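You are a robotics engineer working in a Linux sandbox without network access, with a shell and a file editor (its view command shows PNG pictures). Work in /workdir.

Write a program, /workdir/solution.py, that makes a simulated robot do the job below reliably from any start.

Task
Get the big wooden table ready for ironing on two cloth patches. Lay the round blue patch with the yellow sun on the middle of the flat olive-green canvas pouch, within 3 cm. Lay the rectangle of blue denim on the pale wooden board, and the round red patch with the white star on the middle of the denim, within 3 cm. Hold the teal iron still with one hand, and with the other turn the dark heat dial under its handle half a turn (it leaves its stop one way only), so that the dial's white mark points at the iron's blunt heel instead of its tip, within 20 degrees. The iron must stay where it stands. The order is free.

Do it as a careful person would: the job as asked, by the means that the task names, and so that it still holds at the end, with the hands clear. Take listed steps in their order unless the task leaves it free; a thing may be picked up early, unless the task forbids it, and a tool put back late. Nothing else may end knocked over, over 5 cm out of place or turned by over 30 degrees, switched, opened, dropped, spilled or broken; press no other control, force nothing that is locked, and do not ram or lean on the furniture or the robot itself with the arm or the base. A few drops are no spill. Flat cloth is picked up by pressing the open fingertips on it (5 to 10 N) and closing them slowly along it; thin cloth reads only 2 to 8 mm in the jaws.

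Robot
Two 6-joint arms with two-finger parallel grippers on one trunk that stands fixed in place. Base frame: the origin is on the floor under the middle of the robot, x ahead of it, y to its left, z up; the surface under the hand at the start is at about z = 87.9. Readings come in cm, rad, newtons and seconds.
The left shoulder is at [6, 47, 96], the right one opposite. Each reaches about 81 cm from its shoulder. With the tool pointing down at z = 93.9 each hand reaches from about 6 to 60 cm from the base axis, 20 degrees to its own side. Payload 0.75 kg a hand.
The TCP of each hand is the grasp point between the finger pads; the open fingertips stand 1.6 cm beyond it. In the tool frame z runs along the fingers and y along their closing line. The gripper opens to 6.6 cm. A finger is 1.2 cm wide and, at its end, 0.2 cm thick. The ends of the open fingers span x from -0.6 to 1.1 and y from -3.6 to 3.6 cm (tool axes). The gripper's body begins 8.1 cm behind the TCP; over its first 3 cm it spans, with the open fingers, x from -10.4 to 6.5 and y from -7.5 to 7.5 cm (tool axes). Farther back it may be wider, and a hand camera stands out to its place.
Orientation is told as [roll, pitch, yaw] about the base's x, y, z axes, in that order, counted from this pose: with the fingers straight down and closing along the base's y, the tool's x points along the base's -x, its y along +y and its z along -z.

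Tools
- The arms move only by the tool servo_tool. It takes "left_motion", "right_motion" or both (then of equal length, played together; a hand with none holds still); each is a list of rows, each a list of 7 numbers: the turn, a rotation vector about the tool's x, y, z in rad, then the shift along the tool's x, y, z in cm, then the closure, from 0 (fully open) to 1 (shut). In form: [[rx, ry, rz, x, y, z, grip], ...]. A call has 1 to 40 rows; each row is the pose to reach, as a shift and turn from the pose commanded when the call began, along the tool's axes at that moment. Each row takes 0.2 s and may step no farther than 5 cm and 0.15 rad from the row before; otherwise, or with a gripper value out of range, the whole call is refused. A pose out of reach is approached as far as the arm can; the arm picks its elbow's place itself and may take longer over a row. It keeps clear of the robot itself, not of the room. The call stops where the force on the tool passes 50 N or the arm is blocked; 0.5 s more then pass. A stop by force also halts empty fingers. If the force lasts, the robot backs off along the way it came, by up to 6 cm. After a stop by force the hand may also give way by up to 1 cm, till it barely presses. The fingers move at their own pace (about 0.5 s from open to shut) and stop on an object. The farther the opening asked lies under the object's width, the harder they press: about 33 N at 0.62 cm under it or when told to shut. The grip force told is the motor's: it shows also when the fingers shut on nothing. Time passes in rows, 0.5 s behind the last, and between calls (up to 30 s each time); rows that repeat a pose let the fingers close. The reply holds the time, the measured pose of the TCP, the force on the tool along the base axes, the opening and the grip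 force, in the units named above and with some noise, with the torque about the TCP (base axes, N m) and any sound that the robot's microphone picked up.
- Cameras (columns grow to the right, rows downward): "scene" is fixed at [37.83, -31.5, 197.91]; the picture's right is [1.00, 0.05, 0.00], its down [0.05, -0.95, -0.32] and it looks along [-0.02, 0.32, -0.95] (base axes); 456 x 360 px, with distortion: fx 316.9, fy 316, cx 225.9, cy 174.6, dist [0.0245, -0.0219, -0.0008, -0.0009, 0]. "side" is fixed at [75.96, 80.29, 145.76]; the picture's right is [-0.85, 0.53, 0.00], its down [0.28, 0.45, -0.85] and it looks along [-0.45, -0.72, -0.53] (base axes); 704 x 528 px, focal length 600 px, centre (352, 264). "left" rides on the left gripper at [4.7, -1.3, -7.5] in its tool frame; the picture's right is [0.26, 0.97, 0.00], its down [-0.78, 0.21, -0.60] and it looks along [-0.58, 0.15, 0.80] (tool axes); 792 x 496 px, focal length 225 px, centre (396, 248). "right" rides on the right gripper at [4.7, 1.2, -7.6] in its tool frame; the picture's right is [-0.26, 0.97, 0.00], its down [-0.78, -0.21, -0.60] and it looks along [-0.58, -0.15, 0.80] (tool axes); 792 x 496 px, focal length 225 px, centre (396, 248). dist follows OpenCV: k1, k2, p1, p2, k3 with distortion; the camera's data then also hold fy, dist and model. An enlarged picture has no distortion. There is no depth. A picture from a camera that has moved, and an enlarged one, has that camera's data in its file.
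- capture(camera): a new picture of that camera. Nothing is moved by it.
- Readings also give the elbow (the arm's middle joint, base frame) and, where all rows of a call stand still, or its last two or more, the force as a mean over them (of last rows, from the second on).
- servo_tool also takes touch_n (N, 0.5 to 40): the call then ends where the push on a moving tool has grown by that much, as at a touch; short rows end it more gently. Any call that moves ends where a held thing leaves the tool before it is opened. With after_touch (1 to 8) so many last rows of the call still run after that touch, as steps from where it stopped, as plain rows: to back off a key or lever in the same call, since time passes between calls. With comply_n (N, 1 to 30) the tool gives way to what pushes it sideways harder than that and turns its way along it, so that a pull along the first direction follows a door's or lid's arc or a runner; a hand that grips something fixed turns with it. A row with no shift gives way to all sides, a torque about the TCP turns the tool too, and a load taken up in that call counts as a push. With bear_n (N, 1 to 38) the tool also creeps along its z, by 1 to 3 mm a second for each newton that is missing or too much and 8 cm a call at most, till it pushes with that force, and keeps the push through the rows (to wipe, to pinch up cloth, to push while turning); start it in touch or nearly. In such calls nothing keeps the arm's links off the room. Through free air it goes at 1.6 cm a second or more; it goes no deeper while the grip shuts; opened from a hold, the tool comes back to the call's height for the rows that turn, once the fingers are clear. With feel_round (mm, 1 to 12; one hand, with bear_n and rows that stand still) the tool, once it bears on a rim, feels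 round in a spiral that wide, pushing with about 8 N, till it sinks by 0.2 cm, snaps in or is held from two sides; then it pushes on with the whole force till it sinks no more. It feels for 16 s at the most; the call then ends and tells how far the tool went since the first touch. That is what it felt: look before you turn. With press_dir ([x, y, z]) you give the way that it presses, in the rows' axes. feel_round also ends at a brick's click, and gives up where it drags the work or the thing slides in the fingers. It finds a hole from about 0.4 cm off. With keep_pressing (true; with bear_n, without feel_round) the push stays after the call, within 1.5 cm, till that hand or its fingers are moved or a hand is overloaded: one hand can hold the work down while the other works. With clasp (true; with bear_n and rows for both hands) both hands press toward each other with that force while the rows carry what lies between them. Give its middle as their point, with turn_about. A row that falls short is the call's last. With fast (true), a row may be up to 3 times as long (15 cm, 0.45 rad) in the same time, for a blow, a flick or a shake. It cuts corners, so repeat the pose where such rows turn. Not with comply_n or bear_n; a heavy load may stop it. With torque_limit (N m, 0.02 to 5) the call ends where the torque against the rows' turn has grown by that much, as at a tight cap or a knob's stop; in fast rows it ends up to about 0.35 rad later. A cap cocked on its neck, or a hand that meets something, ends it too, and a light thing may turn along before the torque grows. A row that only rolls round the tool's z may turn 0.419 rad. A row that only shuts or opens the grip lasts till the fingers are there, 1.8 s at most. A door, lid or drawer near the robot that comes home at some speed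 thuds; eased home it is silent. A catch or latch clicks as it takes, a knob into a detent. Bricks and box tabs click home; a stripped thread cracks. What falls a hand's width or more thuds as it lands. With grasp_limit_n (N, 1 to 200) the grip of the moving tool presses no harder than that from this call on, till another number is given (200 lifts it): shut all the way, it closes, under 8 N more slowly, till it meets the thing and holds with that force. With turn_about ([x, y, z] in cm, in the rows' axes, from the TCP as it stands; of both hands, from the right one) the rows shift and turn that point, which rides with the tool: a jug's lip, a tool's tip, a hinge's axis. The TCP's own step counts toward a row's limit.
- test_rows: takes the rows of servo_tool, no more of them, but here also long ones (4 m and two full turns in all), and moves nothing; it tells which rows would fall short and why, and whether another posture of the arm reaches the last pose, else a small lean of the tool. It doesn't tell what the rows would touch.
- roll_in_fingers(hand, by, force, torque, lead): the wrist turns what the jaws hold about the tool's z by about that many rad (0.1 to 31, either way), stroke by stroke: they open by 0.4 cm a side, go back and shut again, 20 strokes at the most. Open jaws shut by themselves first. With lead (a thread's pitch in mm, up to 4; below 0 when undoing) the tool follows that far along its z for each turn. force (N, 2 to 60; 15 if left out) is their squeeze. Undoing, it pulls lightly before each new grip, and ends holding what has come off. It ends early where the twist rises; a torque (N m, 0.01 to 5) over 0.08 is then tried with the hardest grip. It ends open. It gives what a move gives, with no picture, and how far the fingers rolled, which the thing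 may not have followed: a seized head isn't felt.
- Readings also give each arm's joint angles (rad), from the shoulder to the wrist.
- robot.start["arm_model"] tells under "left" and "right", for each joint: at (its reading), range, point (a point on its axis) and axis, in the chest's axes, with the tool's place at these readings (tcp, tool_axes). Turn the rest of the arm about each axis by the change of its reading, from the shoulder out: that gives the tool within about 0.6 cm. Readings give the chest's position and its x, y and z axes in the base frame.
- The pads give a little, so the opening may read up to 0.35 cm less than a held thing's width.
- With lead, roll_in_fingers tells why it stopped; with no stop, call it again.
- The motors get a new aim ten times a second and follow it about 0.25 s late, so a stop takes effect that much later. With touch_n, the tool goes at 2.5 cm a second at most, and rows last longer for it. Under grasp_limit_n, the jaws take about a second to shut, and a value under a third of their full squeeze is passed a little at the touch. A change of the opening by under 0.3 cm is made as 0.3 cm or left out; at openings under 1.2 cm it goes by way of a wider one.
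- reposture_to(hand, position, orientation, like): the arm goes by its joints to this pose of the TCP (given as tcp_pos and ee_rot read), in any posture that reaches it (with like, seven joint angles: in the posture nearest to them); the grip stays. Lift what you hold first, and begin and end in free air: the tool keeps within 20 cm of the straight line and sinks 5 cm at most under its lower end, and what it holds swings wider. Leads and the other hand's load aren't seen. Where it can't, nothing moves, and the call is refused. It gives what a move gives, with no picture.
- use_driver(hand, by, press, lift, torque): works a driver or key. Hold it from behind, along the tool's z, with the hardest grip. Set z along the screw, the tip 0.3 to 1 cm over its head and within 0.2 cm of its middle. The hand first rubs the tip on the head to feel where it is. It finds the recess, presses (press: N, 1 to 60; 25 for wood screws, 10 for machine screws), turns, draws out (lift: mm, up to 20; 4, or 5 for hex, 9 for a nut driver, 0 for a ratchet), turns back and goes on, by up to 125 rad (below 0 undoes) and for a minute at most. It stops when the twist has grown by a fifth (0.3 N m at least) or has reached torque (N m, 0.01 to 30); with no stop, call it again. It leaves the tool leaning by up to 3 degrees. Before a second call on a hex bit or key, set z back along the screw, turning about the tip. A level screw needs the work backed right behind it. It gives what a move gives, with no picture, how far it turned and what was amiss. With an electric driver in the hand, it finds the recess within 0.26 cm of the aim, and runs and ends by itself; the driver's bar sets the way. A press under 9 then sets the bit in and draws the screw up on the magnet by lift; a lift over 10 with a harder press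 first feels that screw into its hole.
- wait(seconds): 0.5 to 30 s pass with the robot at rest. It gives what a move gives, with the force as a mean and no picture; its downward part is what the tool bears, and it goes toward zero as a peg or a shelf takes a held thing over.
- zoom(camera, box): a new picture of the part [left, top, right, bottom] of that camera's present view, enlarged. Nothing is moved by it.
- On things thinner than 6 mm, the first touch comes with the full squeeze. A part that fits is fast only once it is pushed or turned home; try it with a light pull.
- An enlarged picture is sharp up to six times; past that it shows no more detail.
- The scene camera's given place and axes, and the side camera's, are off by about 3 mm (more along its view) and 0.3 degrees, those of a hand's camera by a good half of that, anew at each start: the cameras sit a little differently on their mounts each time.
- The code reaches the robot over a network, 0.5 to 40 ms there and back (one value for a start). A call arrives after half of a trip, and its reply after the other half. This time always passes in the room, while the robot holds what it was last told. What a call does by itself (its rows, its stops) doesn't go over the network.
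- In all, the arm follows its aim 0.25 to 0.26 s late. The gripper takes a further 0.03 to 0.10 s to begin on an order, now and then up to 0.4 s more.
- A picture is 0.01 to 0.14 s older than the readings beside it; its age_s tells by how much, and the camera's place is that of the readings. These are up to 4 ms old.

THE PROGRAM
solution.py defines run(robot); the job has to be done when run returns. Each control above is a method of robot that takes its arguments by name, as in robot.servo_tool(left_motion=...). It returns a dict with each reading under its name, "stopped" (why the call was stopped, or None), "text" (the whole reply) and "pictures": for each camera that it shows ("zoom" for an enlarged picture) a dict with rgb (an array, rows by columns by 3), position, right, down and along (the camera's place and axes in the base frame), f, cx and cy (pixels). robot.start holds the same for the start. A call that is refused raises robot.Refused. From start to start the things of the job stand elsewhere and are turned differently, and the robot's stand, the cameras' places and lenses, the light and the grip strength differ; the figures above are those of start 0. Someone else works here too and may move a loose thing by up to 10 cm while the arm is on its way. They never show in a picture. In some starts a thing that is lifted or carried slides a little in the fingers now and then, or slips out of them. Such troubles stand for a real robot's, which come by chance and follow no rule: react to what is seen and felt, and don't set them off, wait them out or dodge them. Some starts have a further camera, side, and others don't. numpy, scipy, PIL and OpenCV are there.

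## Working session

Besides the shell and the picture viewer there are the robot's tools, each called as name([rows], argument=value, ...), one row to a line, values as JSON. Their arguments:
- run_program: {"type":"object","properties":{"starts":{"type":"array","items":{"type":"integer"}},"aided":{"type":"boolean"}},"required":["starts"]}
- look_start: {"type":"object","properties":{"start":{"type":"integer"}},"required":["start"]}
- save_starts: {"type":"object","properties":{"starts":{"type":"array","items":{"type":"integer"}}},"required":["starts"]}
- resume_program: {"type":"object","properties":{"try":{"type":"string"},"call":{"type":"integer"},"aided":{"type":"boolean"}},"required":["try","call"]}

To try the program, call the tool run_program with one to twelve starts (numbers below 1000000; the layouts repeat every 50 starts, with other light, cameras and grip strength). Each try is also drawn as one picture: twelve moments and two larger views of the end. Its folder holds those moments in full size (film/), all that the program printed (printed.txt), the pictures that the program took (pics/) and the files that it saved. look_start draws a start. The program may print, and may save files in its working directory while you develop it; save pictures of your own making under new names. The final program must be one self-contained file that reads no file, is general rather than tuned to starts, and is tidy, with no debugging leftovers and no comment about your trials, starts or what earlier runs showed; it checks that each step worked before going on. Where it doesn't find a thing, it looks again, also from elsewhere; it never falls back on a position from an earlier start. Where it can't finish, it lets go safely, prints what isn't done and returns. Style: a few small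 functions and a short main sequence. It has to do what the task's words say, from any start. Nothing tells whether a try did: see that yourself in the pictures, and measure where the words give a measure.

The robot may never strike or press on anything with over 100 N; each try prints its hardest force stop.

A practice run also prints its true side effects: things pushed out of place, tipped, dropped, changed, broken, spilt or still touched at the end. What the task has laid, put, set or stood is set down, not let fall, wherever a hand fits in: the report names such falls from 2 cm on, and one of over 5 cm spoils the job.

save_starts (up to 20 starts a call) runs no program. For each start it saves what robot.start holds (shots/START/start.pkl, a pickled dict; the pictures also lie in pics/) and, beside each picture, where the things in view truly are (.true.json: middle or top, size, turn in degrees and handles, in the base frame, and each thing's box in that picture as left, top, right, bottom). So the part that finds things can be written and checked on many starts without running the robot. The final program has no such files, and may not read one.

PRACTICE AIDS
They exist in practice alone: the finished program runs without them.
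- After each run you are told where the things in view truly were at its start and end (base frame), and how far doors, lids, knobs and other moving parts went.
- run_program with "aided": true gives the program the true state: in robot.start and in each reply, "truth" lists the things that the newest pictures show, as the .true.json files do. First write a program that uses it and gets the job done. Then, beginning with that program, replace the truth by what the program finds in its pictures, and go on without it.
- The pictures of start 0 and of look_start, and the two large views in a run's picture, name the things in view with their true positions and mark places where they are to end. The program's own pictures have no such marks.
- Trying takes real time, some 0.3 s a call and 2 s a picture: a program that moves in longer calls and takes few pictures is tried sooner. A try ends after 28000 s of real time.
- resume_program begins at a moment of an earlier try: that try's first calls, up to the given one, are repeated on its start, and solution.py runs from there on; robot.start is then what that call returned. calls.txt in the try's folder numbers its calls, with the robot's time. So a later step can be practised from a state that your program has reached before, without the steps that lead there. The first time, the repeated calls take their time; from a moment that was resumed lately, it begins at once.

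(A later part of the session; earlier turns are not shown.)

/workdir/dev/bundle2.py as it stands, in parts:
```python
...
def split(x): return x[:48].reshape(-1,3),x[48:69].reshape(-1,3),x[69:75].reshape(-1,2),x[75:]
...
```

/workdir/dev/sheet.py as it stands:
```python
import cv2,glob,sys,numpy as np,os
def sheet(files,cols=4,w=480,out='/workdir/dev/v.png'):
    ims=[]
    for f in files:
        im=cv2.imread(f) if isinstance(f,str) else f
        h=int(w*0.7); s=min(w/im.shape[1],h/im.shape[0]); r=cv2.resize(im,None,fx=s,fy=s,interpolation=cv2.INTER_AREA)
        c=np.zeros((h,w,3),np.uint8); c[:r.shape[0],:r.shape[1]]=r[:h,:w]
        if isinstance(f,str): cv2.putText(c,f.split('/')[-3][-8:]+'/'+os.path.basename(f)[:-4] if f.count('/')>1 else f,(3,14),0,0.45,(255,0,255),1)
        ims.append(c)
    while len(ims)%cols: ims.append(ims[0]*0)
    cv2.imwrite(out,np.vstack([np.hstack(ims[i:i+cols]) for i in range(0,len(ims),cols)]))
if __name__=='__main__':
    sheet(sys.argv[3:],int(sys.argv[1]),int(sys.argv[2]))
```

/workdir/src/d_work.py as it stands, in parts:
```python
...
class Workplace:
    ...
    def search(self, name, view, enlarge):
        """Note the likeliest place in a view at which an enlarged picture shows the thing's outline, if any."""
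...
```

```bash
cd /workdir && cat src/g_dial.py; cat dev/m6.py dev/m9.py dev/dbg.py dev/aid.py dev/lg dev/mk; ls runs | tail -8
```

```text
# ---------------------------------------------------------------- the dial

DIAL_JAWS = 5.3
DIAL_GRIP, HANDLE_GRIP = (3.3, 4.5), (1.8, 4.6)
FINGER_CORNER = np.array([-0.6, 0, TIPS[2]])


def at_dial(iron, heading, dip, height=0.0):
    """The pose that reaches under the handle to the dial's foot; the heading counts from the iron's heel."""
    spot = (DIAL_X, 0, DIAL_FOOT + height) - 0.25 * toward(heading)
    return iron.pose @ frame(pointing(heading, dip, np.pi), spot, FINGER_CORNER)


def way_to_dial(pose):
    back = -toward(heading_of(pose[:3, 2]))
    return [10 * back + 9 * UP, 7 * back + 3 * UP, 3.5 * back + 1.2 * UP, 0.5 * UP]


def way_to_handle(pose):
    return [-10 * pose[:3, 2] + 4 * UP, -7 * pose[:3, 2] + UP, -4.5 * pose[:3, 2], 0 * UP]


def sweeps(work, arm):
    """The dips and ranges of headings in which a hand can swing round the dial, with score and room taken."""
    for dip, side in itertools.product((0.34, 0.4, 0.47, 0.56), (90, -90)):
        headings = np.radians(side + np.arange(-25, 26, 2.5))
        poses = [at_dial(work["iron"], heading, dip) for heading in headings]
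        eases = [work.ease(arm, *(shifted(pose, by) for by in way_to_dial(pose)), opening=5) for pose in poses]
        for first, last in itertools.combinations(range(len(poses)), 2):
            if 6 <= last - first <= 13 and (ease := min(eases[first:last + 1])) > 0:
                balls = [arm.balls(arm.inverse(poses[k]), DIAL_JAWS) for k in (first, (first + last) // 2, last)]
                yield ease + 0.5 * (last - first), (dip, headings[first], headings[last]), np.vstack(balls)


def holds(work, arm):
    """The poses in which a hand can grip the handle, with score and room taken."""
    knots = placed(work["iron"].pose, HANDLE[:, [2, 0, 1]] * (1, 0, 1))
    spots = ((0, 0.75), (1, 0.3), (2, 0.55), (2, 0.9), (3, 0.5), (4, 0.1))
    for (k, share), heading, dip, side in itertools.product(spots, HEADINGS, np.arange(0.1, 1.6, 0.15), (1, -1)):
        along = knots[k + 1] - knots[k]
        z = pointing(heading, dip)[:, 2]
        y = side * np.cross(z, along) / norm(along)
        if norm(y) > 0.6:
            pose = frame(np.c_[np.cross(y, z) / norm(y), y / norm(y), z], knots[k] + share * along, (0, 0, 0.4))
            if (ease := work.ease(arm, *(shifted(pose, by) for by in way_to_handle(pose)))) > 0:
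                yield ease + pose[2, 0] + 2 * norm(y), pose, arm.balls(arm.inverse(pose), HANDLE_GRIP[1])


def plan_dial(work):
    """Which arm holds the iron, and where, and how the other one swings round the dial."""
    plans = []
    for turner, holder in (work.arms, work.arms[::-1]):
        for (swing, sweep, swept), (grasp, hold, balls) in itertools.product(sweeps(work, turner), holds(work, holder)):
            apart = gaps(balls, swept).min()
            if apart > 1:
                plans.append((1.5 * swing + grasp + 2 * min(apart, 3), holder, hold, turner, sweep))
    return best(plans, lambda plan: plan[0], "hold the iron and turn its dial")[1:]


def read_dial(work, arm):
    """Find the iron in the hand's camera and note the dial's turn, if its mark shows."""
    iron = work["iron"]
    box = work.look(arm, iron).box_round(placed(iron.pose, ring(3.5, DIAL_TOP, DIAL_X)))
    turn = mark_turn(work.hand_view(arm, box), iron, work.dial_turn)
    if turn is not None:
        work.dial_turn, work.mark_seen = turn, True


def swing(arm, iron, turn):
    """Take the hand round the dial's axis."""
    def turned(share):
        axis = placed(iron.pose, (DIAL_X, 0, 0))
        return frame(about_z(share * turn), axis, axis) @ arm.pose

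    arm.follow([turned(share) for share in eased(int(abs(arm.inverse(turned(1)) - arm.joints).max() / 0.06) + 3)])


def stroke(work, arm, start, turn, dip):
    """Pinch the dial at one heading, turn it clockwise and let it go."""
    arm.settle(at_dial(work["iron"], start, dip, 0.3))
    arm.touch_down(2)
    arm.grip("dial", 20, *DIAL_GRIP)
    work.dial_turn, work.mark_seen = work.dial_turn + turn, False
    swing(arm, work["iron"], -turn)
    arm.set_jaws(DIAL_JAWS)
    arm.settle(at_dial(work["iron"], start - turn, dip, 0.5))


def turn_dial(work):
    iron = work["iron"]
    holder, hold, turner, (dip, low, high) = plan_dial(work)
    work.approach(holder, iron, hold, way_to_handle(hold))
    holder.grip("iron's handle", 20, *HANDLE_GRIP)
    heading = middle = (low + high) / 2
    way_in = way_to_dial(at_dial(iron, middle, dip))
    turner.set_jaws(DIAL_JAWS)
    work.approach(turner, iron, at_dial(iron, middle, dip), way_in)
    for _ in range(24):
        read_dial(work, turner)
        rest = np.pi - work.dial_turn
        if abs(rest) < np.radians(7):
            break
        turn = np.clip(rest, low - high, high - low)
        swing(turner, iron, middle + turn / 2 - heading)
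        read_dial(work, turner)
        stroke(work, turner, middle + turn / 2, turn, dip)
        heading = middle - turn / 2
    swing(turner, iron, middle - heading)
    turner.glide(shifted(turner.pose, way_in[1]), stride=0.8)
    read_dial(work, turner)
    work.withdraw(holder)


_mt=mark_turn
def mark_turn(view,iron,expected):
    t=_mt(view,iron,expected); NP[0]+=1; log('   MARK',NP[0],None if t is None else round(np.degrees(t)),'exp',round(np.degrees(expected)),'true',TR.get('iron heat dial',{}).get('now'))
    cv2.imwrite(f'mark{NP[0]:03d}.jpg',draw(view,[iron])); return t
_init=Setback.__init__
def _si(s,*a): log('SETBACK',*a); _init(s,*a)
Setback.__init__=_si
_survey=Workplace.survey
def survey(w):
    _survey(w); log('SURVEY',*[f'{n} {off_centre(w,n):.1f}' for n in BASES],'dial',round(np.degrees(w.dial_turn)),w.mark_seen)
Workplace.survey=survey
_run=run
def run(robot):
    _run(Spy(robot))
_mt=mark_turn
def mark_turn(view,iron,expected):
    t=_mt(view,iron,expected); NP[0]+=1; log('   MARK',NP[0],None if t is None else round(np.degrees(t)),'exp',round(np.degrees(expected)),'true',TR.get('iron heat dial',{}).get('now'))
    cv2.imwrite(f'mark{NP[0]:03d}.jpg',draw(view,[iron])); return t
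_init=Setback.__init__
def _si(s,*a): log('SETBACK',*a); _init(s,*a)
Setback.__init__=_si
_survey=Workplace.survey
def survey(w):
    _survey(w); log('SURVEY',*[f'{n} {off_centre(w,n):.1f}' for n in BASES],'dial',round(np.degrees(w.dial_turn)),w.mark_seen)
Workplace.survey=survey
_run=run
def run(robot):
    _run(Spy(robot))
del STEPS['dial'], STEPS['blue patch']
PEEK.update(['take_by_faces','put_by_faces']); WATCH.extend(['denim','red patch']); MOST_TRIES=1

# ======== debugging wrapper (development only)
import functools, sys, os
LOG=open('log.txt','w'); TR={}; NP=[0]; CALL=[0]
def log(*a): print(*a,file=LOG,flush=True)
def tstr(k):
    t=TR.get(TRUE.get(k,k))
    return '-' if not t else f"{t['centre']} yaw {t.get('yaw')} tilt {t.get('tilt')} {t.get('now','')}"
class Spy:
    def __init__(s,r): s.r=r; s.start=r.start; s.Refused=r.Refused; s.n=0
    def __getattr__(s,name):
        def call(**kw):
            s.n+=1; CALL[0]=s.n; o=getattr(s.r,name)(**kw); TR.update({t['name']:t for t in o.get('truth') or []})
            if name=='servo_tool':
                f=sys._getframe(1); st=[]
                while f and f.f_code.co_name not in('run','main'): st.append(f.f_code.co_name); f=f.f_back
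                for h in('left','right'):
                    if h+'_motion' in kw: log(s.n,o['time_s'],h[0],'<'.join(st[1:4]),len(kw[h+'_motion']),np.round(kw[h+'_motion'][-1][3:],1),o[h+'_tcp_pos'],'F',o[h+'_contact_force'],'gap',o[h+'_finger_gap'],o[h+'_gripper_force'],o['stopped'] or '',*[f'{k}={v}' for k,v in o.items() if not k.startswith(('left','right','chest','time','text','stopped','truth','pictures'))])
                for h in('left','right'):
                    if h+'_motion' in kw and set(st)&PEEK: peek(s,np.array(o[h+'_tcp_pos']),name=f'peek{s.n:03d}')
            return o
        return call
_fit=fit
def fit(view,things,reaches,plays,camera_play=(1e-6,1e-6),*a):
    r=_fit(view,things,reaches,plays,camera_play,*a)
    if camera_play[0]<1e-3:
        NP[0]+=1; t=things[0]; log('  fit',NP[0],f'| {t.name} m{t.match:.2f} s{t.seen:.2f} at {t.at} {np.degrees(t.yaw):.0f} true {tstr(t.name)}')
        if t.match<.75: cv2.imwrite(f'fit{NP[0]:03d}.jpg',draw(view,things))
    return r
_fhv=fit_hand_view
def fit_hand_view(view,things,plays):
    p,T=_fhv(view,things,plays); NP[0]+=1; t=T[0]
    log('  look',NP[0],(p-view.pose)[:3,3].round(1),np.degrees(turn_of(p@inv(view.pose))).round(1),f'{t.name} m{t.match:.2f} s{t.seen:.2f} at {t.at[:2].round(1)} {np.degrees(t.yaw):.0f} d{norm(t.at-things[0].at):.1f} true {tstr(t.name)}',*[f'|{u.name[:3]} {u.match:.1f} {u.seen:.1f}' for u in T[1:] if u.seen>.1])
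    v=copy.copy(view); v.pose=p; cv2.imwrite(f'fit{NP[0]:03d}.jpg',draw(v,T))
    import pickle; pickle.dump((CALL[0],view.pose,[(u.name,u.at,u.yaw) for u in things],plays,p,TR),open(f'look{NP[0]:03d}.pkl','wb'))
    return p,T
PEEK=set(); WATCH=[]
def peek(robot,at,r=9,cam='side',name='peek'):
    if cam not in robot.start['pictures']: cam='scene'
    box=View(robot.start['pictures'][cam]).box_round(at+slab(1.4*r,1.4*r,-r/3,r/2))
    if box:
        cv2.imwrite(name+'.jpg',robot.zoom(camera=cam,box=box)['pictures']['zoom']['rgb'][...,::-1])
        log('     true',*[tstr(k) for k in WATCH])
_play=Arm.play
def play(self,path,openings=None,**o):
    _play(self,path,openings,**o)
    if len(path)>1 and abs(path[0]-path[-1]).max()>1e-6: log('        err',(self.pose-self.forward(path[-1]))[:3,3].round(1),((self.joints-path[-1])*1000).astype(int))
Arm.play=play
np.set_printoptions(precision=2,suppress=True,linewidth=200)
TRUE={'blue patch':'iron-on patch','red patch':'sew-on patch','denim':'stiffened denim cuff','board':'sanded sign board','pouch':'stiff canvas pouch','iron':'iron'}
def true_things(truth):
    T={t['name']:t for t in truth}
    return {k:Thing(k,[*T[v]['centre'][:2],T[v]['foot_top_z'][0]],np.radians(T[v]['yaw']+(90 if k=='denim' else 0))) for k,v in TRUE.items() if v in T}
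def draw(view,things,z=1):
    im=cv2.resize(np.clip(np.exp(view.channels[...,:3])-25,0,255).astype(np.uint8)[...,::-1],None,fx=z,fy=z)
    for t in things:
        for u in view.project(t.outline(view)[0]):
            if abs(u).max()<5000: cv2.circle(im,tuple(int(round((v+.5)*z-.5)) for v in u),1,(255,0,255),-1)
    return im
def load(f):
    import json
    p=json.load(open(f[:-4]+'.json')); p['rgb']=cv2.imread(f)[...,::-1]; return p
#!/bin/bash
# lg RUN [from to]: log without scene fits and parking
grep -v -e "fit [0-9]* |" -e "park" /workdir/runs/$1/log.txt | sed -e 's/<[a-z_]*<[a-z_]* / /' -e 's/  */ /g' -e 's/, /,/g' -e 's/ tilt 0//' | sed -e ":a;N;\$!ba;s/\\n err/ err/g" -e "s/ F \\[[^]]*\\]//g" | cut -c1-${W:-170} | sed -n "${2:-1},${3:-999}p"
#!/bin/bash
cd /workdir; if [ -z "$1" ]; then cat src/*.py > solution.py; else cat src/*.py dev/aid.py dev/dbg.py dev/$1.py > solution.py; fi; python3 -m py_compile solution.py && wc -l solution.py
035_start27
036_start27
037_start24
037_start77
038_start0
038_start16
038_start27
038_start3
```

```bash
cd /workdir && dev/lg 038_start0 | grep -v '^ *[0-9]* servo' | tail -40; ls runs/038_start0
```

```text
92 137.8 r play 3 [-0.6 0.5 -0. 0.8] [24.47,-5.12,89.15] gap 1.54 0.1  err [ 0. -0. -0.6] [ 0 9 6 0 -13 1]
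93 139.3 r play 5 [-0.4 -0.6 -7.8 0.8] [24.47,-4.52,95.29] gap 1.54 0.1  err [-0.1 0.1 -0. ] [ 4 0 0 -2 -4 7]
 look 31 [0.1 0. 0. ] [ 0.2 -0. 0.4] red patch m0.92 s1.00 at [28.1 -7.3] -8 d0.0 true [28.2,-7.0,88.1] yaw 66.0 |tab 0.5 0.1 |iro 0.6 0.4 |blu 0.0 0.3
95 140.9 r play 1 [0. 0. 0. 0.] [24.46,-4.52,95.29] gap 6.6 0.0 
 true [46.0,-24.5,90.1] yaw -139.0 [28.2,-7.0,88.1] yaw 66.0 tilt 0 
97 149.1 r play 37 [0.4 4.8 1.1 0. ] [20.19,-5.67,95.15] gap 6.6 0.1 
 true [46.0,-24.5,90.1] yaw -139.0 [28.2,-7.0,88.1] yaw 66.0 tilt 0  err [ 0.2 -0.2 -0.2] [ -1 4 7 -12 3 7]
 look 32 [ 0.4 -0.2 -0.2] [-0. 0.5 0.9] red patch m1.00 s1.00 at [28.3 -7.2] -8 d0.2 true [28.2,-7.0,88.1] yaw 66.0 |tab 0.3 0.8 |iro 0.6 0.9 |pou 0.4 1.0 |boa 0.7 0.3 |b
100 151.8 r play 8 [-0.3 4.5 4.9 0. ] [21.81,-5.3,88.89] gap 6.6 0.1 
 true [46.0,-24.5,90.1] yaw -139.0 [28.2,-7.0,88.1] yaw 66.0 tilt 0  err [0. 0.1 0.1] [ 0 0 -2 -2 0 -6]
 look 33 [0.1 0.2 0.1] [-0.3 0.1 -0.2] red patch m0.83 s1.00 at [28.4 -7.2] -7 d0.1 true [28.2,-7.0,88.1] yaw 66.0 |tab 0.3 0.9 |iro 0.4 0.6 |pou 0.3 1.0 |boa 0.9 0.2 |bl
103 154.0 r play 5 [-0. -3.3 2.6 0. ] [25.7,-5.92,88.74] gap 6.6 0.0 
 true [46.0,-24.5,90.1] yaw -139.0 [28.2,-7.0,88.1] yaw 66.0 tilt 0  err [-0.1 -0.1 -0. ] [1 0 1 0 1 3]
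105 155.8 r play 6 [-0.4 -3.8 -2.4 0. ] [25.82,-5.83,93.01] gap 6.6 0.1 
 true [46.0,-24.5,90.1] yaw -139.0 [28.4,-7.0,88.9] yaw 65.0 tilt 13  err [0.1 0.1 0.2] [-2 -3 -3 2 -3 1]
107 158.2 r play 8 [0. 0. 0. 0.8] [25.87,-5.75,93.24] gap 1.31 0.1 
 true [46.0,-24.5,90.1] yaw -139.0 [29.5,-7.1,90.1] yaw 68.0 tilt 36 
109 159.2 r play 1 [0. 0. 0. 1.] [25.87,-5.75,93.23] gap 0.28 33.1 
 true [46.0,-24.5,90.1] yaw -139.0 [29.6,-7.1,90.2] yaw 68.0 tilt 44 
111 160.6 r play 4 [-0.1 -3. -1.9 1. ] [25.87,-5.95,96.45] gap 0.28 32.9 
 true [46.0,-24.5,90.1] yaw -139.0 [29.4,-7.3,93.2] yaw 68.0 tilt 47  err [ 0. -0.2 -0.3] [-1 -2 13 -2 -9 5]
113 164.8 r play 17 [14.2 -9.8 16.3 1. ] [43.51,-21.49,96.24] gap 0.28 33.0 
 true [46.0,-24.5,90.1] yaw -139.0 [45.7,-24.6,92.9] yaw 29.0 tilt 48  err [-0.2 0.2 -0.5] [ 0 5 -4 21 -6 -7]
 look 34 [-0.3 0.1 0. ] [ 0.1 -0.1 -0.3] denim m0.48 s0.69 at [ 46. -24.5] 132 d0.1 true [46.0,-24.5,90.1] yaw -139.0 |boa 0.9 0.5
116 167.4 r play 3 [-0.1 0.7 1.2 1. ] [43.99,-21.69,95.36] gap 0.28 33.0 
 true [46.6,-25.0,90.1] yaw -138.0 [46.3,-25.1,92.4] yaw 29.0 tilt 39  err [-0.1 -0.1 0.1] [ 0 -2 2 -1 3 -7]
118 170.5 r play 12 [-0. -0. -0. 0.] [44.03,-21.72,95.12] gap 6.58 0.1 
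 true [46.6,-25.0,90.1] yaw -138.0 [45.8,-24.7,90.9] yaw 27.0 tilt 7 
120 171.5 r play 2 [-0.4 -1.9 -0.7 0. ] [44.45,-22.09,95.54] gap 6.58 0.0 
 true [46.6,-25.0,90.1] yaw -138.0 [46.1,-24.9,91.1] yaw 27.0 tilt 11  err [-0. -0.1 0.2] [ 0 -4 0 0 3 -8]
122 172.5 r play 2 [0. 1.5 0.9 0. ] [44.54,-21.98,95.26] gap 6.58 0.1 
 true [46.6,-25.0,90.1] yaw -138.0 [46.2,-24.9,91.0] yaw 26.0 tilt 9  err [ 0. 0.1 -0. ] [ 0 0 0 0 -3 2]
124 177.9 r play 24 [0.6 0.2 2.4 0. ] [45.55,-23.53,93.75] gap 6.55 0.0 
 true [46.6,-25.0,90.1] yaw -138.0 [46.1,-24.9,90.4] yaw 26.0 tilt 0  err [-0.1 0.2 0. ] [ 2 0 -1 7 2 0]
126 180.4 r play 10 [ 0.1 -1.7 -6.5 0. ] [45.62,-23.6,98.91] gap 6.55 0.0 
 true [46.6,-25.0,90.1] yaw -138.0 [46.1,-24.9,90.4] yaw 26.0 tilt 0  err [ 0.1 -0. 0.1] [-1 -1 -1 -1 -1 0] err [-0.4 -0.7 -0.9] [-82 17 19 58 -5 -58]
138 201.0 l play 40 [ 23.6 -37.5 2.6 0. ] [32.45,21.31,111.19] gap 6.6 0.0 
139 201.9 l play 1 [ 0. -0.1 0. 0. ] [32.45,21.22,111.19] gap 6.6 0.1  err [ 0.1 -0.4 -0.8] [-17 20 0 21 -2 -13]
 look 44 [ 0.3 -0.6 0.2] [0.9 1.1 1.4] table m1.00 s0.56 at [27. 0.] -6 d0.2 true - |iro 0.7 0.7 |pou 1.0 0.5 |boa 1.0 0.1 |blu 1.0 1.0 err [-0.4 -0.1 -0.1] [ 12 -11 10 -
SURVEY denim 39.5 blue patch 16.6 red patch 40.3 dial 0 False
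calls.txt
film
film.png
fit009.jpg
fit010.jpg
fit011.jpg
fit012.jpg
fit013.jpg
fit014.jpg
fit015.jpg
fit016.jpg
fit017.jpg
fit025.jpg
fit026.jpg
fit027.jpg
fit028.jpg
fit029.jpg
fit030.jpg
fit031.jpg
fit032.jpg
fit033.jpg
fit034.jpg
fit039.jpg
fit040.jpg
fit041.jpg
fit044.jpg
fit045.jpg
fit046.jpg
log.txt
look009.pkl
look010.pkl
look011.pkl
look012.pkl
look013.pkl
look014.pkl
look015.pkl
look016.pkl
look017.pkl
look025.pkl
look026.pkl
look027.pkl
look028.pkl
look029.pkl
look030.pkl
look031.pkl
look032.pkl
look033.pkl
look034.pkl
look044.pkl
peek027.jpg
peek029.jpg
peek031.jpg
peek034.jpg
peek036.jpg
peek038.jpg
peek041.jpg
peek043.jpg
peek045.jpg
peek047.jpg
peek049.jpg
peek051.jpg
peek054.jpg
peek056.jpg
peek058.jpg
peek060.jpg
peek062.jpg
peek064.jpg
peek095.jpg
peek097.jpg
peek100.jpg
peek103.jpg
peek105.jpg
peek107.jpg
peek109.jpg
peek111.jpg
peek113.jpg
peek116.jpg
peek118.jpg
peek120.jpg
peek122.jpg
peek124.jpg
peek126.jpg
pics
printed.txt
solution.py
```

```bash
cd /workdir && grep -e "fit [0-9]* |" -e SURVEY runs/038_start0/log.txt; python3 dev/sheet.py 3 500 runs/038_start0/fit03[49].jpg runs/038_start0/fit04[0145].jpg; ls runs/038_start0/pics | grep scene
```

```text
  fit 1 | table m0.90 s0.90 at [27.19 -0.   88.  ] -6 true -
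  fit 2 | table m0.92 s1.00 at [27.22 -0.01 88.  ] -6 true -
  fit 3 | iron m0.96 s0.97 at [44.42 13.33 88.  ] 173 true [44.6, 13.6, 95.5] yaw 172.0 tilt 0 
  fit 4 | pouch m0.99 s1.00 at [47.76 41.91 88.  ] 166 true [48.2, 42.4, 88.9] yaw -15.0 tilt 0 
  fit 5 | board m0.99 s1.00 at [ 45.85 -24.26  88.  ] 84 true [45.9, -24.2, 88.9] yaw -96.0 tilt 0 
  fit 6 | denim m1.00 s0.99 at [ 28.05 -36.83  88.  ] 81 true [27.9, -36.7, 88.1] yaw 171.0 tilt 0 
  fit 7 | blue patch m0.99 s0.70 at [37.91 28.49 88.  ] 1 true [38.1, 28.9, 88.1] yaw -131.0 tilt 0 
  fit 8 | red patch m0.93 s1.00 at [33.77 -7.82 88.  ] -2 true [33.8, -7.6, 88.1] yaw 72.0 tilt 0 
SURVEY denim 21.8 blue patch 16.6 red patch 29.6 dial 0 False
  fit 18 | table m1.00 s1.00 at [27.23 -0.01 88.  ] -6 true -
  fit 19 | iron m0.96 s0.97 at [44.42 13.33 88.  ] 173 true [44.6, 13.6, 95.5] yaw 172.0 tilt 0 
  fit 20 | pouch m1.00 s1.00 at [47.76 41.91 88.  ] 166 true [48.2, 42.4, 88.9] yaw -15.0 tilt 0 
  fit 21 | board m0.98 s1.00 at [ 45.85 -24.26  88.  ] 84 true [45.9, -24.2, 88.9] yaw -96.0 tilt 0 
  fit 22 | denim m1.00 s1.00 at [ 45.98 -24.6   90.  ] 131 true [46.0, -24.5, 90.1] yaw -139.0 tilt 0 
  fit 23 | blue patch m0.99 s0.69 at [37.91 28.49 88.  ] 1 true [38.1, 28.9, 88.1] yaw -131.0 tilt 0 
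  fit 24 | red patch m0.93 s1.00 at [33.77 -7.83 88.  ] -1 true [33.8, -7.6, 88.1] yaw 72.0 tilt 0 
SURVEY denim 0.4 blue patch 16.6 red patch 20.8 dial 0 False
  fit 35 | table m1.00 s1.00 at [27.22 -0.01 88.  ] -6 true -
  fit 36 | iron m0.95 s0.97 at [44.42 13.33 88.  ] 173 true [44.6, 13.6, 95.5] yaw 172.0 tilt 0 
  fit 37 | pouch m1.00 s1.00 at [47.76 41.91 88.  ] 166 true [48.2, 42.4, 88.9] yaw -15.0 tilt 0 
  fit 38 | board m0.98 s1.00 at [ 45.86 -24.27  88.  ] 84 true [45.9, -24.2, 88.9] yaw -96.0 tilt 0 
  fit 39 | denim m0.54 s0.85 at [65.38 22.83 88.  ] 85 true [46.6, -25.0, 90.1] yaw -138.0 tilt 0 
  fit 40 | denim m0.53 s0.50 at [23.13  1.73 88.  ] 84 true [46.6, -25.0, 90.1] yaw -138.0 tilt 0 
  fit 41 | denim m0.16 s0.49 at [ 82.12 -27.45  88.  ] 84 true [46.6, -25.0, 90.1] yaw -138.0 tilt 0 
  fit 42 | blue patch m0.99 s0.68 at [37.91 28.49 88.  ] 1 true [38.1, 28.9, 88.1] yaw -131.0 tilt 0 
  fit 43 | red patch m0.98 s0.92 at [ 46.13 -24.96  90.3 ] -2 true [46.1, -24.9, 90.4] yaw 26.0 tilt 0 
  fit 45 | denim m0.45 s0.93 at [65.92 22.38 88.  ] 84 true [46.6, -25.0, 90.1] yaw -138.0 tilt 0 
  fit 46 | denim m0.66 s0.84 at [34.99 13.73 88.  ] 84 true [46.6, -25.0, 90.1] yaw -138.0 tilt 0 
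SURVEY denim 39.5 blue patch 16.6 red patch 40.3 dial 0 False
000_scene.json
000_scene.png
001_scene.json
001_scene.png
007_scene.json
007_scene.png
082_scene.json
082_scene.png
152_scene.json
152_scene.png
```

View /workdir/dev/v.png

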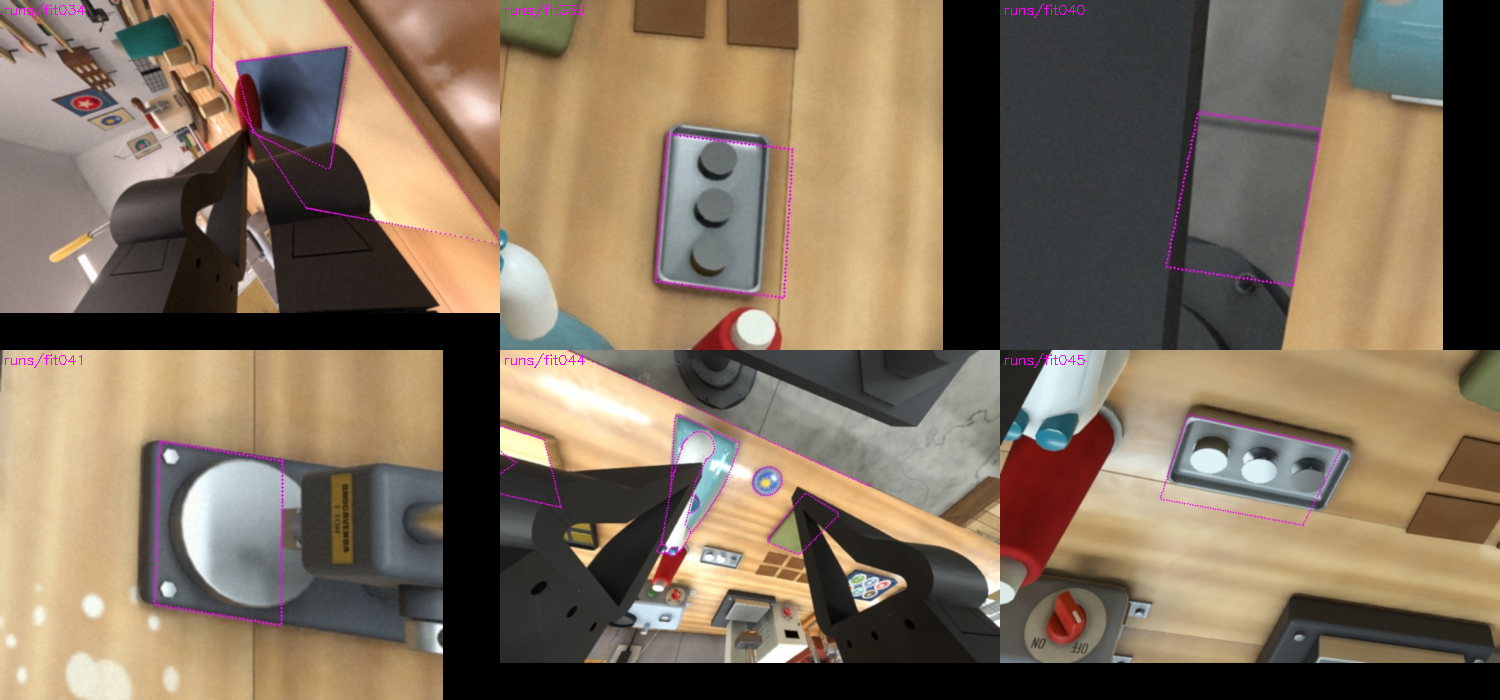

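```bash
cd /workdir && W=200 dev/lg 038_start16 | cut -c1-190 | sed -n 1,75p
```

```text
 err [ 0. 0.1 -0.3] [ 15 5 7 -15 -2 16] err [-0.1 -0.2 -0.5] [-28 10 9 24 0 -25]
SURVEY denim 20.0 blue patch 22.6 red patch 12.1 dial 0 False
12 22.9 r play 1 [ 0. -0. 0. 0.8] [21.84,-64.25,115.53] gap 1.53 0.0 
13 32.0 r play 40 [16. 38.6 18.6 0.8] [39.81,-27.07,96.38] gap 1.53 0.1 
14 33.4 r play 4 [-1.1 0.2 0.5 0.8] [39.35,-25.98,95.78] gap 1.53 0.1  err [-0. -0.3 -1.1] [ 10 21 7 -33 0 19]
 look 9 [ 0.6 0.6 -0.8] [-3. -1. 2.] denim m0.97 s0.76 at [ 38.9 -25.9] 137 d0.2 true [38.6,-25.9,89.1] yaw -133.0 |tab 0.2 0.7 |iro 0.6 0.2 |boa 0.9 0.4 |blu 1.0 1.0
16 35.6 r play 5 [-0.1 0.4 1.6 0.8] [38.89,-25.87,93.1] gap 1.53 0.1  err [0. 0.2 0.2] [ 3 2 -9 -1 9 8]
17 36.6 r play 2 [0.2 0.1 0.2 0.8] [38.9,-26.07,92.96] gap 1.53 0.0  err [-0. -0. 0.] [-3 -4 6 5 -7 -2]
 look 10 [0. 0.4 0. ] [-0.4 -0.3 0. ] denim m0.98 s0.73 at [ 38.9 -25.7] 137 d0.2 true [38.6,-25.9,89.1] yaw -133.0 |tab 0.2 0.8 |iro 0.6 0.2 |boa 0.6 0.3 |blu 0.2 1.0 |red 1.0 0.1
19 38.6 r play 3 [0.3 0.2 2.7 0.8] [38.87,-26.1,91.6] gap 1.53 0.0  err [0. 0. 0.1] [ 0 -3 1 0 -3 -5]
20 41.1 r play 10 [ 0. 0. -0. 0.8] [38.95,-26.1,90.94] gap 1.54 0.3 
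 look 11 [ 0.1 -0.1 0. ] [0.3 0. 0. ] denim m1.00 s0.69 at [ 38.9 -25.7] 137 d0.1 true [38.6,-25.9,89.1] yaw -133.0 |tab 0.1 0.8 |boa 0.9 0.2 |blu 0.0 1.0 |red 1.0 0.2
22 43.7 r play 6 [-1. 3.9 0.1 0.8] [35.5,-26.12,90.93] gap 1.46 0.1  err [0.6 0. 0.1] [ -7 11 -18 -1 5 -10]
 look 12 [-0. -0.1 -0.1] [-0.1 0. -0. ] denim m1.00 s0.60 at [ 35.6 -25.8] 137 d0.1 true [35.3,-25.9,89.1] yaw -133.0 |tab 0.2 0.9 |boa 0.8 0.2 |blu 0.0 1.0 |red 0.6 0.3
24 45.5 r play 2 [-0.2 0.5 0. 0.8] [34.95,-26.09,90.94] gap 1.47 0.2  err [-0. -0.1 0. ] [-1 -1 1 0 0 0]
 look 13 [ 0. -0. -0.] [ 0.2 0. -0. ] denim m1.00 s0.58 at [ 35. -25.8] 137 d0.0 true [34.7,-25.9,89.1] yaw -133.0 |tab 0.2 0.9 |boa 0.8 0.2 |blu 0.0 1.0 |red 0.6 0.3
26 47.8 r play 5 [-0.5 -0.3 -7.1 0.8] [34.64,-25.76,96.81] gap 1.53 0.0  err [-0.6 0.2 -0.2] [12 -5 11 2 2 14]
 look 14 [ 0.1 -0. 0. ] [-0.2 0.2 0.7] denim m1.00 s0.66 at [ 34.8 -25.8] 138 d0.2 true [34.5,-25.9,89.1] yaw -133.0 |tab 0.3 0.8 |iro 0.6 0.3 |boa 0.9 0.4 |blu 0.6 1.0 |red 0.7 0.5
28 49.7 r play 1 [-0. -0. -0. 0.] [34.64,-25.76,96.84] gap 6.6 0.1 
 true [34.5,-25.9,89.1] yaw -133.0 [44.5,-15.4,89.1] yaw -90.0 tilt 0 
30 58.6 r play 40 [-0.9 10.7 -0.5 0. ] [23.96,-27.21,96.06] gap 6.6 0.2 
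 true [34.5,-25.9,89.1] yaw -133.0 [44.5,-15.4,89.1] yaw -90.0 tilt 0 
32 62.0 r play 14 [-0.7 1.5 -0.1 0. ] [23.08,-26.37,95.67] gap 6.6 0.1 
 true [34.5,-25.9,89.1] yaw -133.0 [44.5,-15.4,89.1] yaw -90.0 tilt 0  err [ 0.1 -0. 0.5] [ 11 2 0 -20 28 14]
 look 15 [0.3 0.1 0.1] [ 1.4 0.4 -1.1] denim m0.73 s0.76 at [ 35. -25.7] 137 d0.2 true [34.5,-25.9,89.1] yaw -133.0 |tab 0.2 0.8 |iro 0.8 0.9 |pou 0.3 1.0 |boa 0.8 1.0 |blu 0.6 1.0 |red 0.9 
35 65.0 r play 9 [-0.1 4.9 5.6 0. ] [24.95,-26.37,88.61] gap 6.6 0.1 
 true [34.5,-25.9,89.1] yaw -133.0 [44.5,-15.4,89.1] yaw -90.0 tilt 0  err [0.1 0.1 0. ] [-4 0 -4 3 -3 -4]
 look 16 [-0. 0.1 -0.1] [ 0.3 -0.3 0.9] denim m1.00 s0.50 at [ 35.3 -25.5] 137 d0.4 true [34.5,-25.9,89.1] yaw -133.0 |tab 0.2 0.8 |iro 0.4 0.8 |pou 0.0 1.0 |boa 1.0 0.7 |blu 0.3 1.0 |red 0.
38 67.6 r play 7 [-0.9 -3.6 4.3 0. ] [30.42,-26.67,88.85] gap 6.6 0.1 
 true [34.5,-25.9,89.1] yaw -133.0 [44.5,-15.4,89.1] yaw -90.0 tilt 0  err [0. 0.2 0.1] [ 2 2 -6 0 3 -6]
40 68.6 r play 2 [ 0.7 0.1 -0.1 0. ] [30.33,-27.02,88.63] gap 6.6 0.1 
 true [34.5,-25.9,89.1] yaw -133.0 [44.5,-15.4,89.1] yaw -90.0 tilt 0  err [-0.1 -0.1 -0.2] [ 0 2 5 -2 0 9]
42 69.7 r play 2 [-0.7 -0.6 -0.2 0. ] [30.41,-26.89,88.71] gap 6.6 0.1 
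 true [34.5,-25.9,89.1] yaw -133.0 [44.5,-15.4,89.1] yaw -90.0 tilt 0  err [ 0.1 0.1 -0. ] [-1 2 -3 2 0 -2]
44 72.1 r play 9 [ 0.1 -5.4 -4.2 0. ] [30.11,-27.0,95.36] gap 6.6 0.1 
 true [34.7,-26.0,91.3] yaw -131.0 tilt 19 [44.5,-15.4,89.1] yaw -90.0  err [-0. -0.2 -0.2] [0 4 5 0 4 5]
46 73.1 r play 2 [-0.3 -0.1 -0.1 0. ] [30.15,-26.69,95.51] gap 6.6 0.1 
 true [34.7,-25.9,91.4] yaw -132.0 tilt 19 [44.5,-15.4,89.1] yaw -90.0  err [ 0. 0.1 -0. ] [-1 1 -1 0 -4 0]
48 75.5 r play 8 [ 0. -0. -0. 0.8] [30.12,-26.57,95.63] gap 1.31 0.1 
 true [35.6,-25.9,92.6] yaw -130.0 tilt 30 [44.5,-15.4,89.1] yaw -90.0 
50 76.6 r play 1 [0. 0. 0. 1.] [30.19,-26.49,95.71] gap 0.19 33.4 
 true [35.8,-25.9,92.8] yaw -129.0 tilt 33 [44.5,-15.4,89.1] yaw -90.0 
52 78.0 r play 4 [ 0. -2.7 -2.1 1. ] [30.06,-26.6,98.88] gap 0.18 32.7 
 true [35.7,-26.2,96.0] yaw -130.0 tilt 34 [44.5,-15.4,89.1] yaw -90.0  err [ 0. -0.2 -0.2] [ 0 3 4 -2 6 3]
54 82.2 r play 17 [ -4.6 -13.2 18.5 1. ] [53.08,-25.41,99.09] gap 0.18 32.9 
 true [58.4,-24.4,95.9] yaw -124.0 tilt 35 [44.5,-15.4,89.1] yaw -90.0  err [-0.2 0.1 -0.4] [ 0 0 1 29 -6 -12]
 look 17 [ 0.2 -1.2 0.5] [ 2.2 1.3 -0.3] board m0.69 s0.27 at [ 59.2 -24.1] 90 d0.3 true [58.5,-24.3,89.9] yaw -90.0 |red 0.7 0.6
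57 84.8 r play 4 [-1.1 1. 1.2 1. ] [53.62,-24.38,97.73] gap 0.18 32.9 
 true [59.1,-23.4,94.8] yaw -126.0 tilt 32 [44.5,-15.4,89.1] yaw -90.0  err [ 0.2 -0. 0.2] [ -4 -1 -3 2 -5 -11]
59 85.9 r play 2 [0.3 0.9 0.1 1. ] [53.43,-24.37,97.54] gap 0.18 33.2 
 true [58.9,-23.5,94.7] yaw -126.0 tilt 32 [44.5,-15.4,89.1] yaw -90.0  err [-0. -0. -0.] [ 0 0 3 -11 2 12]
61 89.1 r play 12 [ 0. -0. 0. 0.] [53.34,-24.43,97.25] gap 6.6 0.1 
 true [58.3,-23.5,93.0] yaw -129.0 tilt 16 [44.5,-15.4,89.1] yaw -90.0 
63 90.6 r play 4 [-0.3 2.5 0.9 0. ] [52.74,-24.12,94.96] gap 6.6 0.1 
 true [58.1,-23.3,91.8] yaw -132.0 tilt 10 [44.5,-15.4,89.1] yaw -90.0  err [0. 0.1 0.2] [-1 -4 -2 5 -9 -8]
65 91.6 r play 2 [0.3 0.1 0.1 0. ] [52.7,-24.33,94.71] gap 6.6 0.0 
 true [58.1,-23.4,91.7] yaw -132.0 tilt 8 [44.5,-15.4,89.1] yaw -90.0  err [-0. 0. -0.1] [ 1 1 0 -3 2 3]
67 97.0 r play 24 [-0.8 0.2 1.4 0. ] [53.5,-23.67,93.32] gap 6.6 0.1 
 true [57.4,-23.6,91.7] yaw -130.0 tilt 8 [44.5,-15.4,89.1] yaw -90.0  err [0.1 0. 0.1] [-1 -3 3 3 -7 0]
69 99.8 r play 10 [ 0.1 -1.2 -7. 0. ] [53.54,-23.77,98.25] gap 6.59 0.2 
 true [57.3,-23.5,91.1] yaw -130.0 [44.5,-15.4,89.1] yaw -90.0 tilt 0  err [ 0.1 -0.1 -0. ] [-1 5 -8 -3 7 3] err [-0.6 -0.7 -0.9] [-91 10 24 63 -5 -72]
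SURVEY denim 1.4 blue patch 22.6 red patch 15.3 dial 0 False
80 116.7 r play 1 [0. 0. 0. 0.8] [20.96,-63.69,115.25] gap 1.46 0.1 
81 125.9 r play 40 [ 2.1 38.2 13.6 0.8] [47.84,-35.57,104.23] gap 1.46 0.0 
82 130.8 r play 22 [-21. 2.4 8.3 0.8] [43.81,-14.98,95.87] gap 1.46 0.0  err [ 0.3 0.1 -1. ] [ 6 24 -7 -25 -6 7]
 look 25 [-0.9 0.8 -0.9] [-2.3 0.5 -0.9] red patch m0.78 s0.96 at [ 45.2 -15. ] -2 d0.4 true [44.5,-15.4,89.1] yaw -90.0 |tab 0.6 0.2 |iro 0.5 0.4 |pou 0.2 0.5 |boa 1.0 0.3
84 133.3 r play 5 [1.1 0. 3.5 0.8] [44.71,-15.3,92.69] gap 1.46 0.1  err [-0.2 0.1 -0.2] [3 3 0 1 4 2]
85 134.2 r play 2 [ 0.3 -0.2 -2.2 0.8] [44.92,-15.44,92.57] gap 1.46 0.1  err [-0. -0.1 -0.3] [ 0 3 4 0 -3 -2]
86 135.2 r play 2 [-0. -0.3 -0.8 0.8] [45.05,-15.35,93.28] gap 1.46 0.0  err [0.1 0. 0.3] [ 0 -1 -9 0 8 -2]
 look 26 [-0.5 0.4 -0.2] [-1.3 -0.8 1.4] red patch m0.65 s0.89 at [ 44.7 -15. ] -0 d0.5 true [44.5,-15.4,89.1] yaw -90.0 |tab 0.4 0.2 |iro 0.5 0.2 |pou 0.1 0.5 |boa 1.0 0.4
88 137.1 r play 3 [-0. 0.7 3.7 0.8] [44.91,-15.48,91.76] gap 1.46 0.0  err [-0. 0.1 0.1] [ 0 -3 3 1 -4 6]
89 139.7 r play 10 [0. 0. 0.3 0.8] [44.94,-15.47,90.97] gap 1.46 0.0 
 look 27 [ 0.1 0.1 -0. ] [0.2 0.1 0.2] red patch m0.82 s0.81 at [ 44.7 -15. ] 1 d0.1 true [44.5,-15.3,89.1] yaw -90.0 |tab 0.3 0.2 |pou 0.0 0.4 |boa 1.0 0.3
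91 144.0 r play 14 [-8.3 5.2 0.5 0.8] [35.52,-15.7,90.94] gap 1.45 0.0  err [ 0.4 -0.2 0.2] [ -5 2 -9 -12 7 -8]
 look 28 [-0.1 0.1 -0. ] [-0.7 -0.8 -0.3] red patch m0.79 s0.76 at [ 35.7 -15.3] -0 d0.3 true [35.4,-15.5,89.1] yaw -91.0 |tab 0.5 0.2 |blu 0.2 0.2
```

```bash
cd /workdir && cat runs/0[23]*/log.txt | grep -e "fit [0-9]* |" | python3 -c "
import sys,re,numpy as np
R={}
for l in sys.stdin:
    m=re.search(r'\| ([a-z ]+) m([\d.]+) s([\d.]+) at \[([^\]]*)\] \S+ true \[([^\]]*)\]',l)
    if not m: continue
    a=np.array(m[4].split(),float); t=np.array(m[5].split(','),float)
    R.setdefault((m[1],np.linalg.norm((a-t)[:2])<2),[]).append(float(m[2]))
for k,v in sorted(R.items()): print(k,len(v),np.percentile(v,[0,2,10,50,90,100]).round(2))
"
```

```text
('blue patch', np.False_) 61 [0.16 0.17 0.2  0.31 0.36 0.43]
('blue patch', np.True_) 98 [0.1  0.21 0.3  0.94 1.   1.  ]
('board', np.False_) 90 [0.02 0.04 0.06 0.18 0.39 0.49]
('board', np.True_) 67 [0.8  0.83 0.94 1.   1.   1.  ]
('denim', np.False_) 106 [0.   0.   0.25 0.36 0.54 0.67]
('denim', np.True_) 65 [0.49 0.85 0.98 1.   1.   1.  ]
('iron', np.True_) 90 [0.8  0.8  0.82 0.88 0.95 0.96]
('pouch', np.True_) 90 [0.67 0.81 0.83 0.91 1.   1.  ]
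('red patch', np.False_) 186 [0.1  0.16 0.27 0.4  0.51 0.64]
('red patch', np.True_) 54 [0.83 0.86 0.93 0.97 1.   1.  ]
```

```bash
cd /workdir && W=230 dev/lg 038_start16 | sed -n 76,100p; grep -e "fit [0-9]* | table" runs/038_start16/log.txt; for r in runs/0[23]*; do grep -H -e "fit [0-9]* | blue patch m0.[0-7]" $r/log.txt | head -2; done; python3 dev/sheet.py 3 600 runs/038_start16/fit0{16,25,28,29,31,32}.jpg
```

```text
93 146.3 r play 2 [-0.7 0.3 0. 0.8] [34.87,-15.6,90.93] gap 1.45 0.0  err [0. 0. 0.] [ 0 -1 1 0 -4 0]
 look 29 [-0. 0. -0.1] [ 0.1 0.3 -0. ] red patch m0.83 s0.76 at [ 34.9 -15.1] -1 d0.1 true [34.7,-15.4,89.1] yaw -91.0 |tab 0.5 0.2 |blu 0.1 0.3
95 149.1 r play 5 [-0.3 -0.4 -7.5 0.8] [34.58,-15.31,97.0] gap 1.46 0.1  err [-0.5 0.1 -0. ] [ 7 -2 2 6 9 2]
 look 30 [-0. -0.2 -0. ] [ 0.6 0.7 -0.3] red patch m0.76 s0.88 at [ 34.8 -15. ] -1 d0.2 true [34.6,-15.4,89.1] yaw -91.0 |tab 0.2 0.6 |iro 0.7 0.3 |pou 0.6 0.6 |blu 0.0 1.0
97 151.1 r play 1 [0. 0. 0. 0.] [34.59,-15.37,97.0] gap 6.54 0.0 
 true [58.4,-19.1,91.1] yaw -130.0 [34.6,-15.4,89.1] yaw -91.0 tilt 0 
99 160.0 r play 40 [-3.9 5.4 1.3 0. ] [28.66,-17.56,95.26] gap 6.54 0.1 
 true [58.4,-19.1,91.1] yaw -130.0 [34.6,-15.4,89.1] yaw -91.0 tilt 0 
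101 163.4 r play 14 [-0.9 0.2 -1.6 0. ] [27.39,-16.4,96.17] gap 6.54 0.1 
 true [58.4,-19.1,91.1] yaw -130.0 [34.6,-15.4,89.1] yaw -91.0 tilt 0  err [0.2 0.2 0.4] [ 2 6 -11 -13 18 0]
 look 31 [1. 0.1 0.4] [ 0.2 -0.9 -1.1] red patch m0.98 s1.00 at [ 35.1 -15.1] -1 d0.4 true [34.6,-15.4,89.1] yaw -91.0 |tab 0.3 0.8 |iro 0.8 0.8 |pou 0.3 1.0 |boa 0.8 0.6 |blu 0.7 1.0 |den 0.2 1.0
104 166.4 r play 9 [0.5 6.1 5.8 0. ] [28.66,-16.57,88.98] gap 6.54 0.1 
 true [58.4,-19.1,91.1] yaw -130.0 [34.6,-15.4,89.1] yaw -91.0 tilt 0  err [0. 0.2 0.3] [ 1 -3 -6 3 4 -2]
106 167.5 r play 2 [0.2 0.2 0.1 0. ] [28.72,-16.75,88.69] gap 6.54 0.1 
 true [58.4,-19.1,91.1] yaw -130.0 [34.6,-15.4,89.1] yaw -91.0 tilt 0  err [ 0.1 -0.1 -0.1] [-1 1 2 -5 0 11]
 look 32 [-0. -0. 0.4] [-0.5 0.1 0.8] red patch m0.47 s1.00 at [ 35.6 -15.2] -1 d0.5 true [34.6,-15.4,89.1] yaw -91.0 |tab 0.2 0.8 |iro 0.4 0.6 |pou 0.1 1.0 |boa 0.9 0.6 |blu 0.2 1.0 |den 0.8 1.0
SETBACK the red patch does not overhang the table's edge
109 170.7 r play 10 [-0. -0.5 -7.8 0. ] [22.73,-16.86,92.28] gap 6.54 0.0  err [-0. -0. -0.2] [ 1 6 1 -3 1 9] err [ 0.2 -0.7 -1.3] [-35 48 5 27 8 -27]
SURVEY denim 5.2 blue patch 22.6 red patch 24.1 dial 0 False
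  fit 1 | table m0.78 s0.99 at [33.25  0.   88.  ] 0 true -
  fit 2 | table m0.85 s1.00 at [33.25  0.   88.  ] 0 true -
  fit 18 | table m0.88 s1.00 at [33.25  0.   88.  ] 0 true -
  fit 33 | table m0.82 s1.00 at [33.25  0.   88.  ] 0 true -
runs/021_start3/log.txt:  fit 7 | blue patch m0.76 s0.77 at [46.16 28.17 88.  ] 1 d0.3 true [46.1, 27.6, 87.2] yaw -58.0 tilt 0 
runs/021_start3/log.txt:  fit 23 | blue patch m0.76 s0.77 at [46.16 28.17 88.  ] 1 d0.3 true [46.1, 27.6, 87.2] yaw -58.0 tilt 0 
runs/025_start3/log.txt:  fit 7 | blue patch m0.78 s0.77 at [46.16 28.17 88.  ] 1 true [46.1, 27.6, 87.2] yaw -58.0 tilt 0 
runs/026_start3/log.txt:  fit 7 | blue patch m0.76 s0.77 at [46.16 28.17 88.  ] 1 true [46.1, 27.6, 87.2] yaw -58.0 tilt 0 
runs/026_start3/log.txt:  fit 64 | blue patch m0.78 s0.77 at [46.16 28.17 88.  ] 1 true [46.1, 27.6, 87.2] yaw -58.0 tilt 0 
runs/038_start3/log.txt:  fit 7 | blue patch m0.77 s0.78 at [46.16 28.17 88.  ] 1 true [46.1, 27.6, 87.2] yaw -58.0 tilt 0 
runs/038_start3/log.txt:  fit 23 | blue patch m0.76 s0.77 at [46.16 28.18 88.  ] 1 true [46.1, 27.6, 87.2] yaw -58.0 tilt 0 
```

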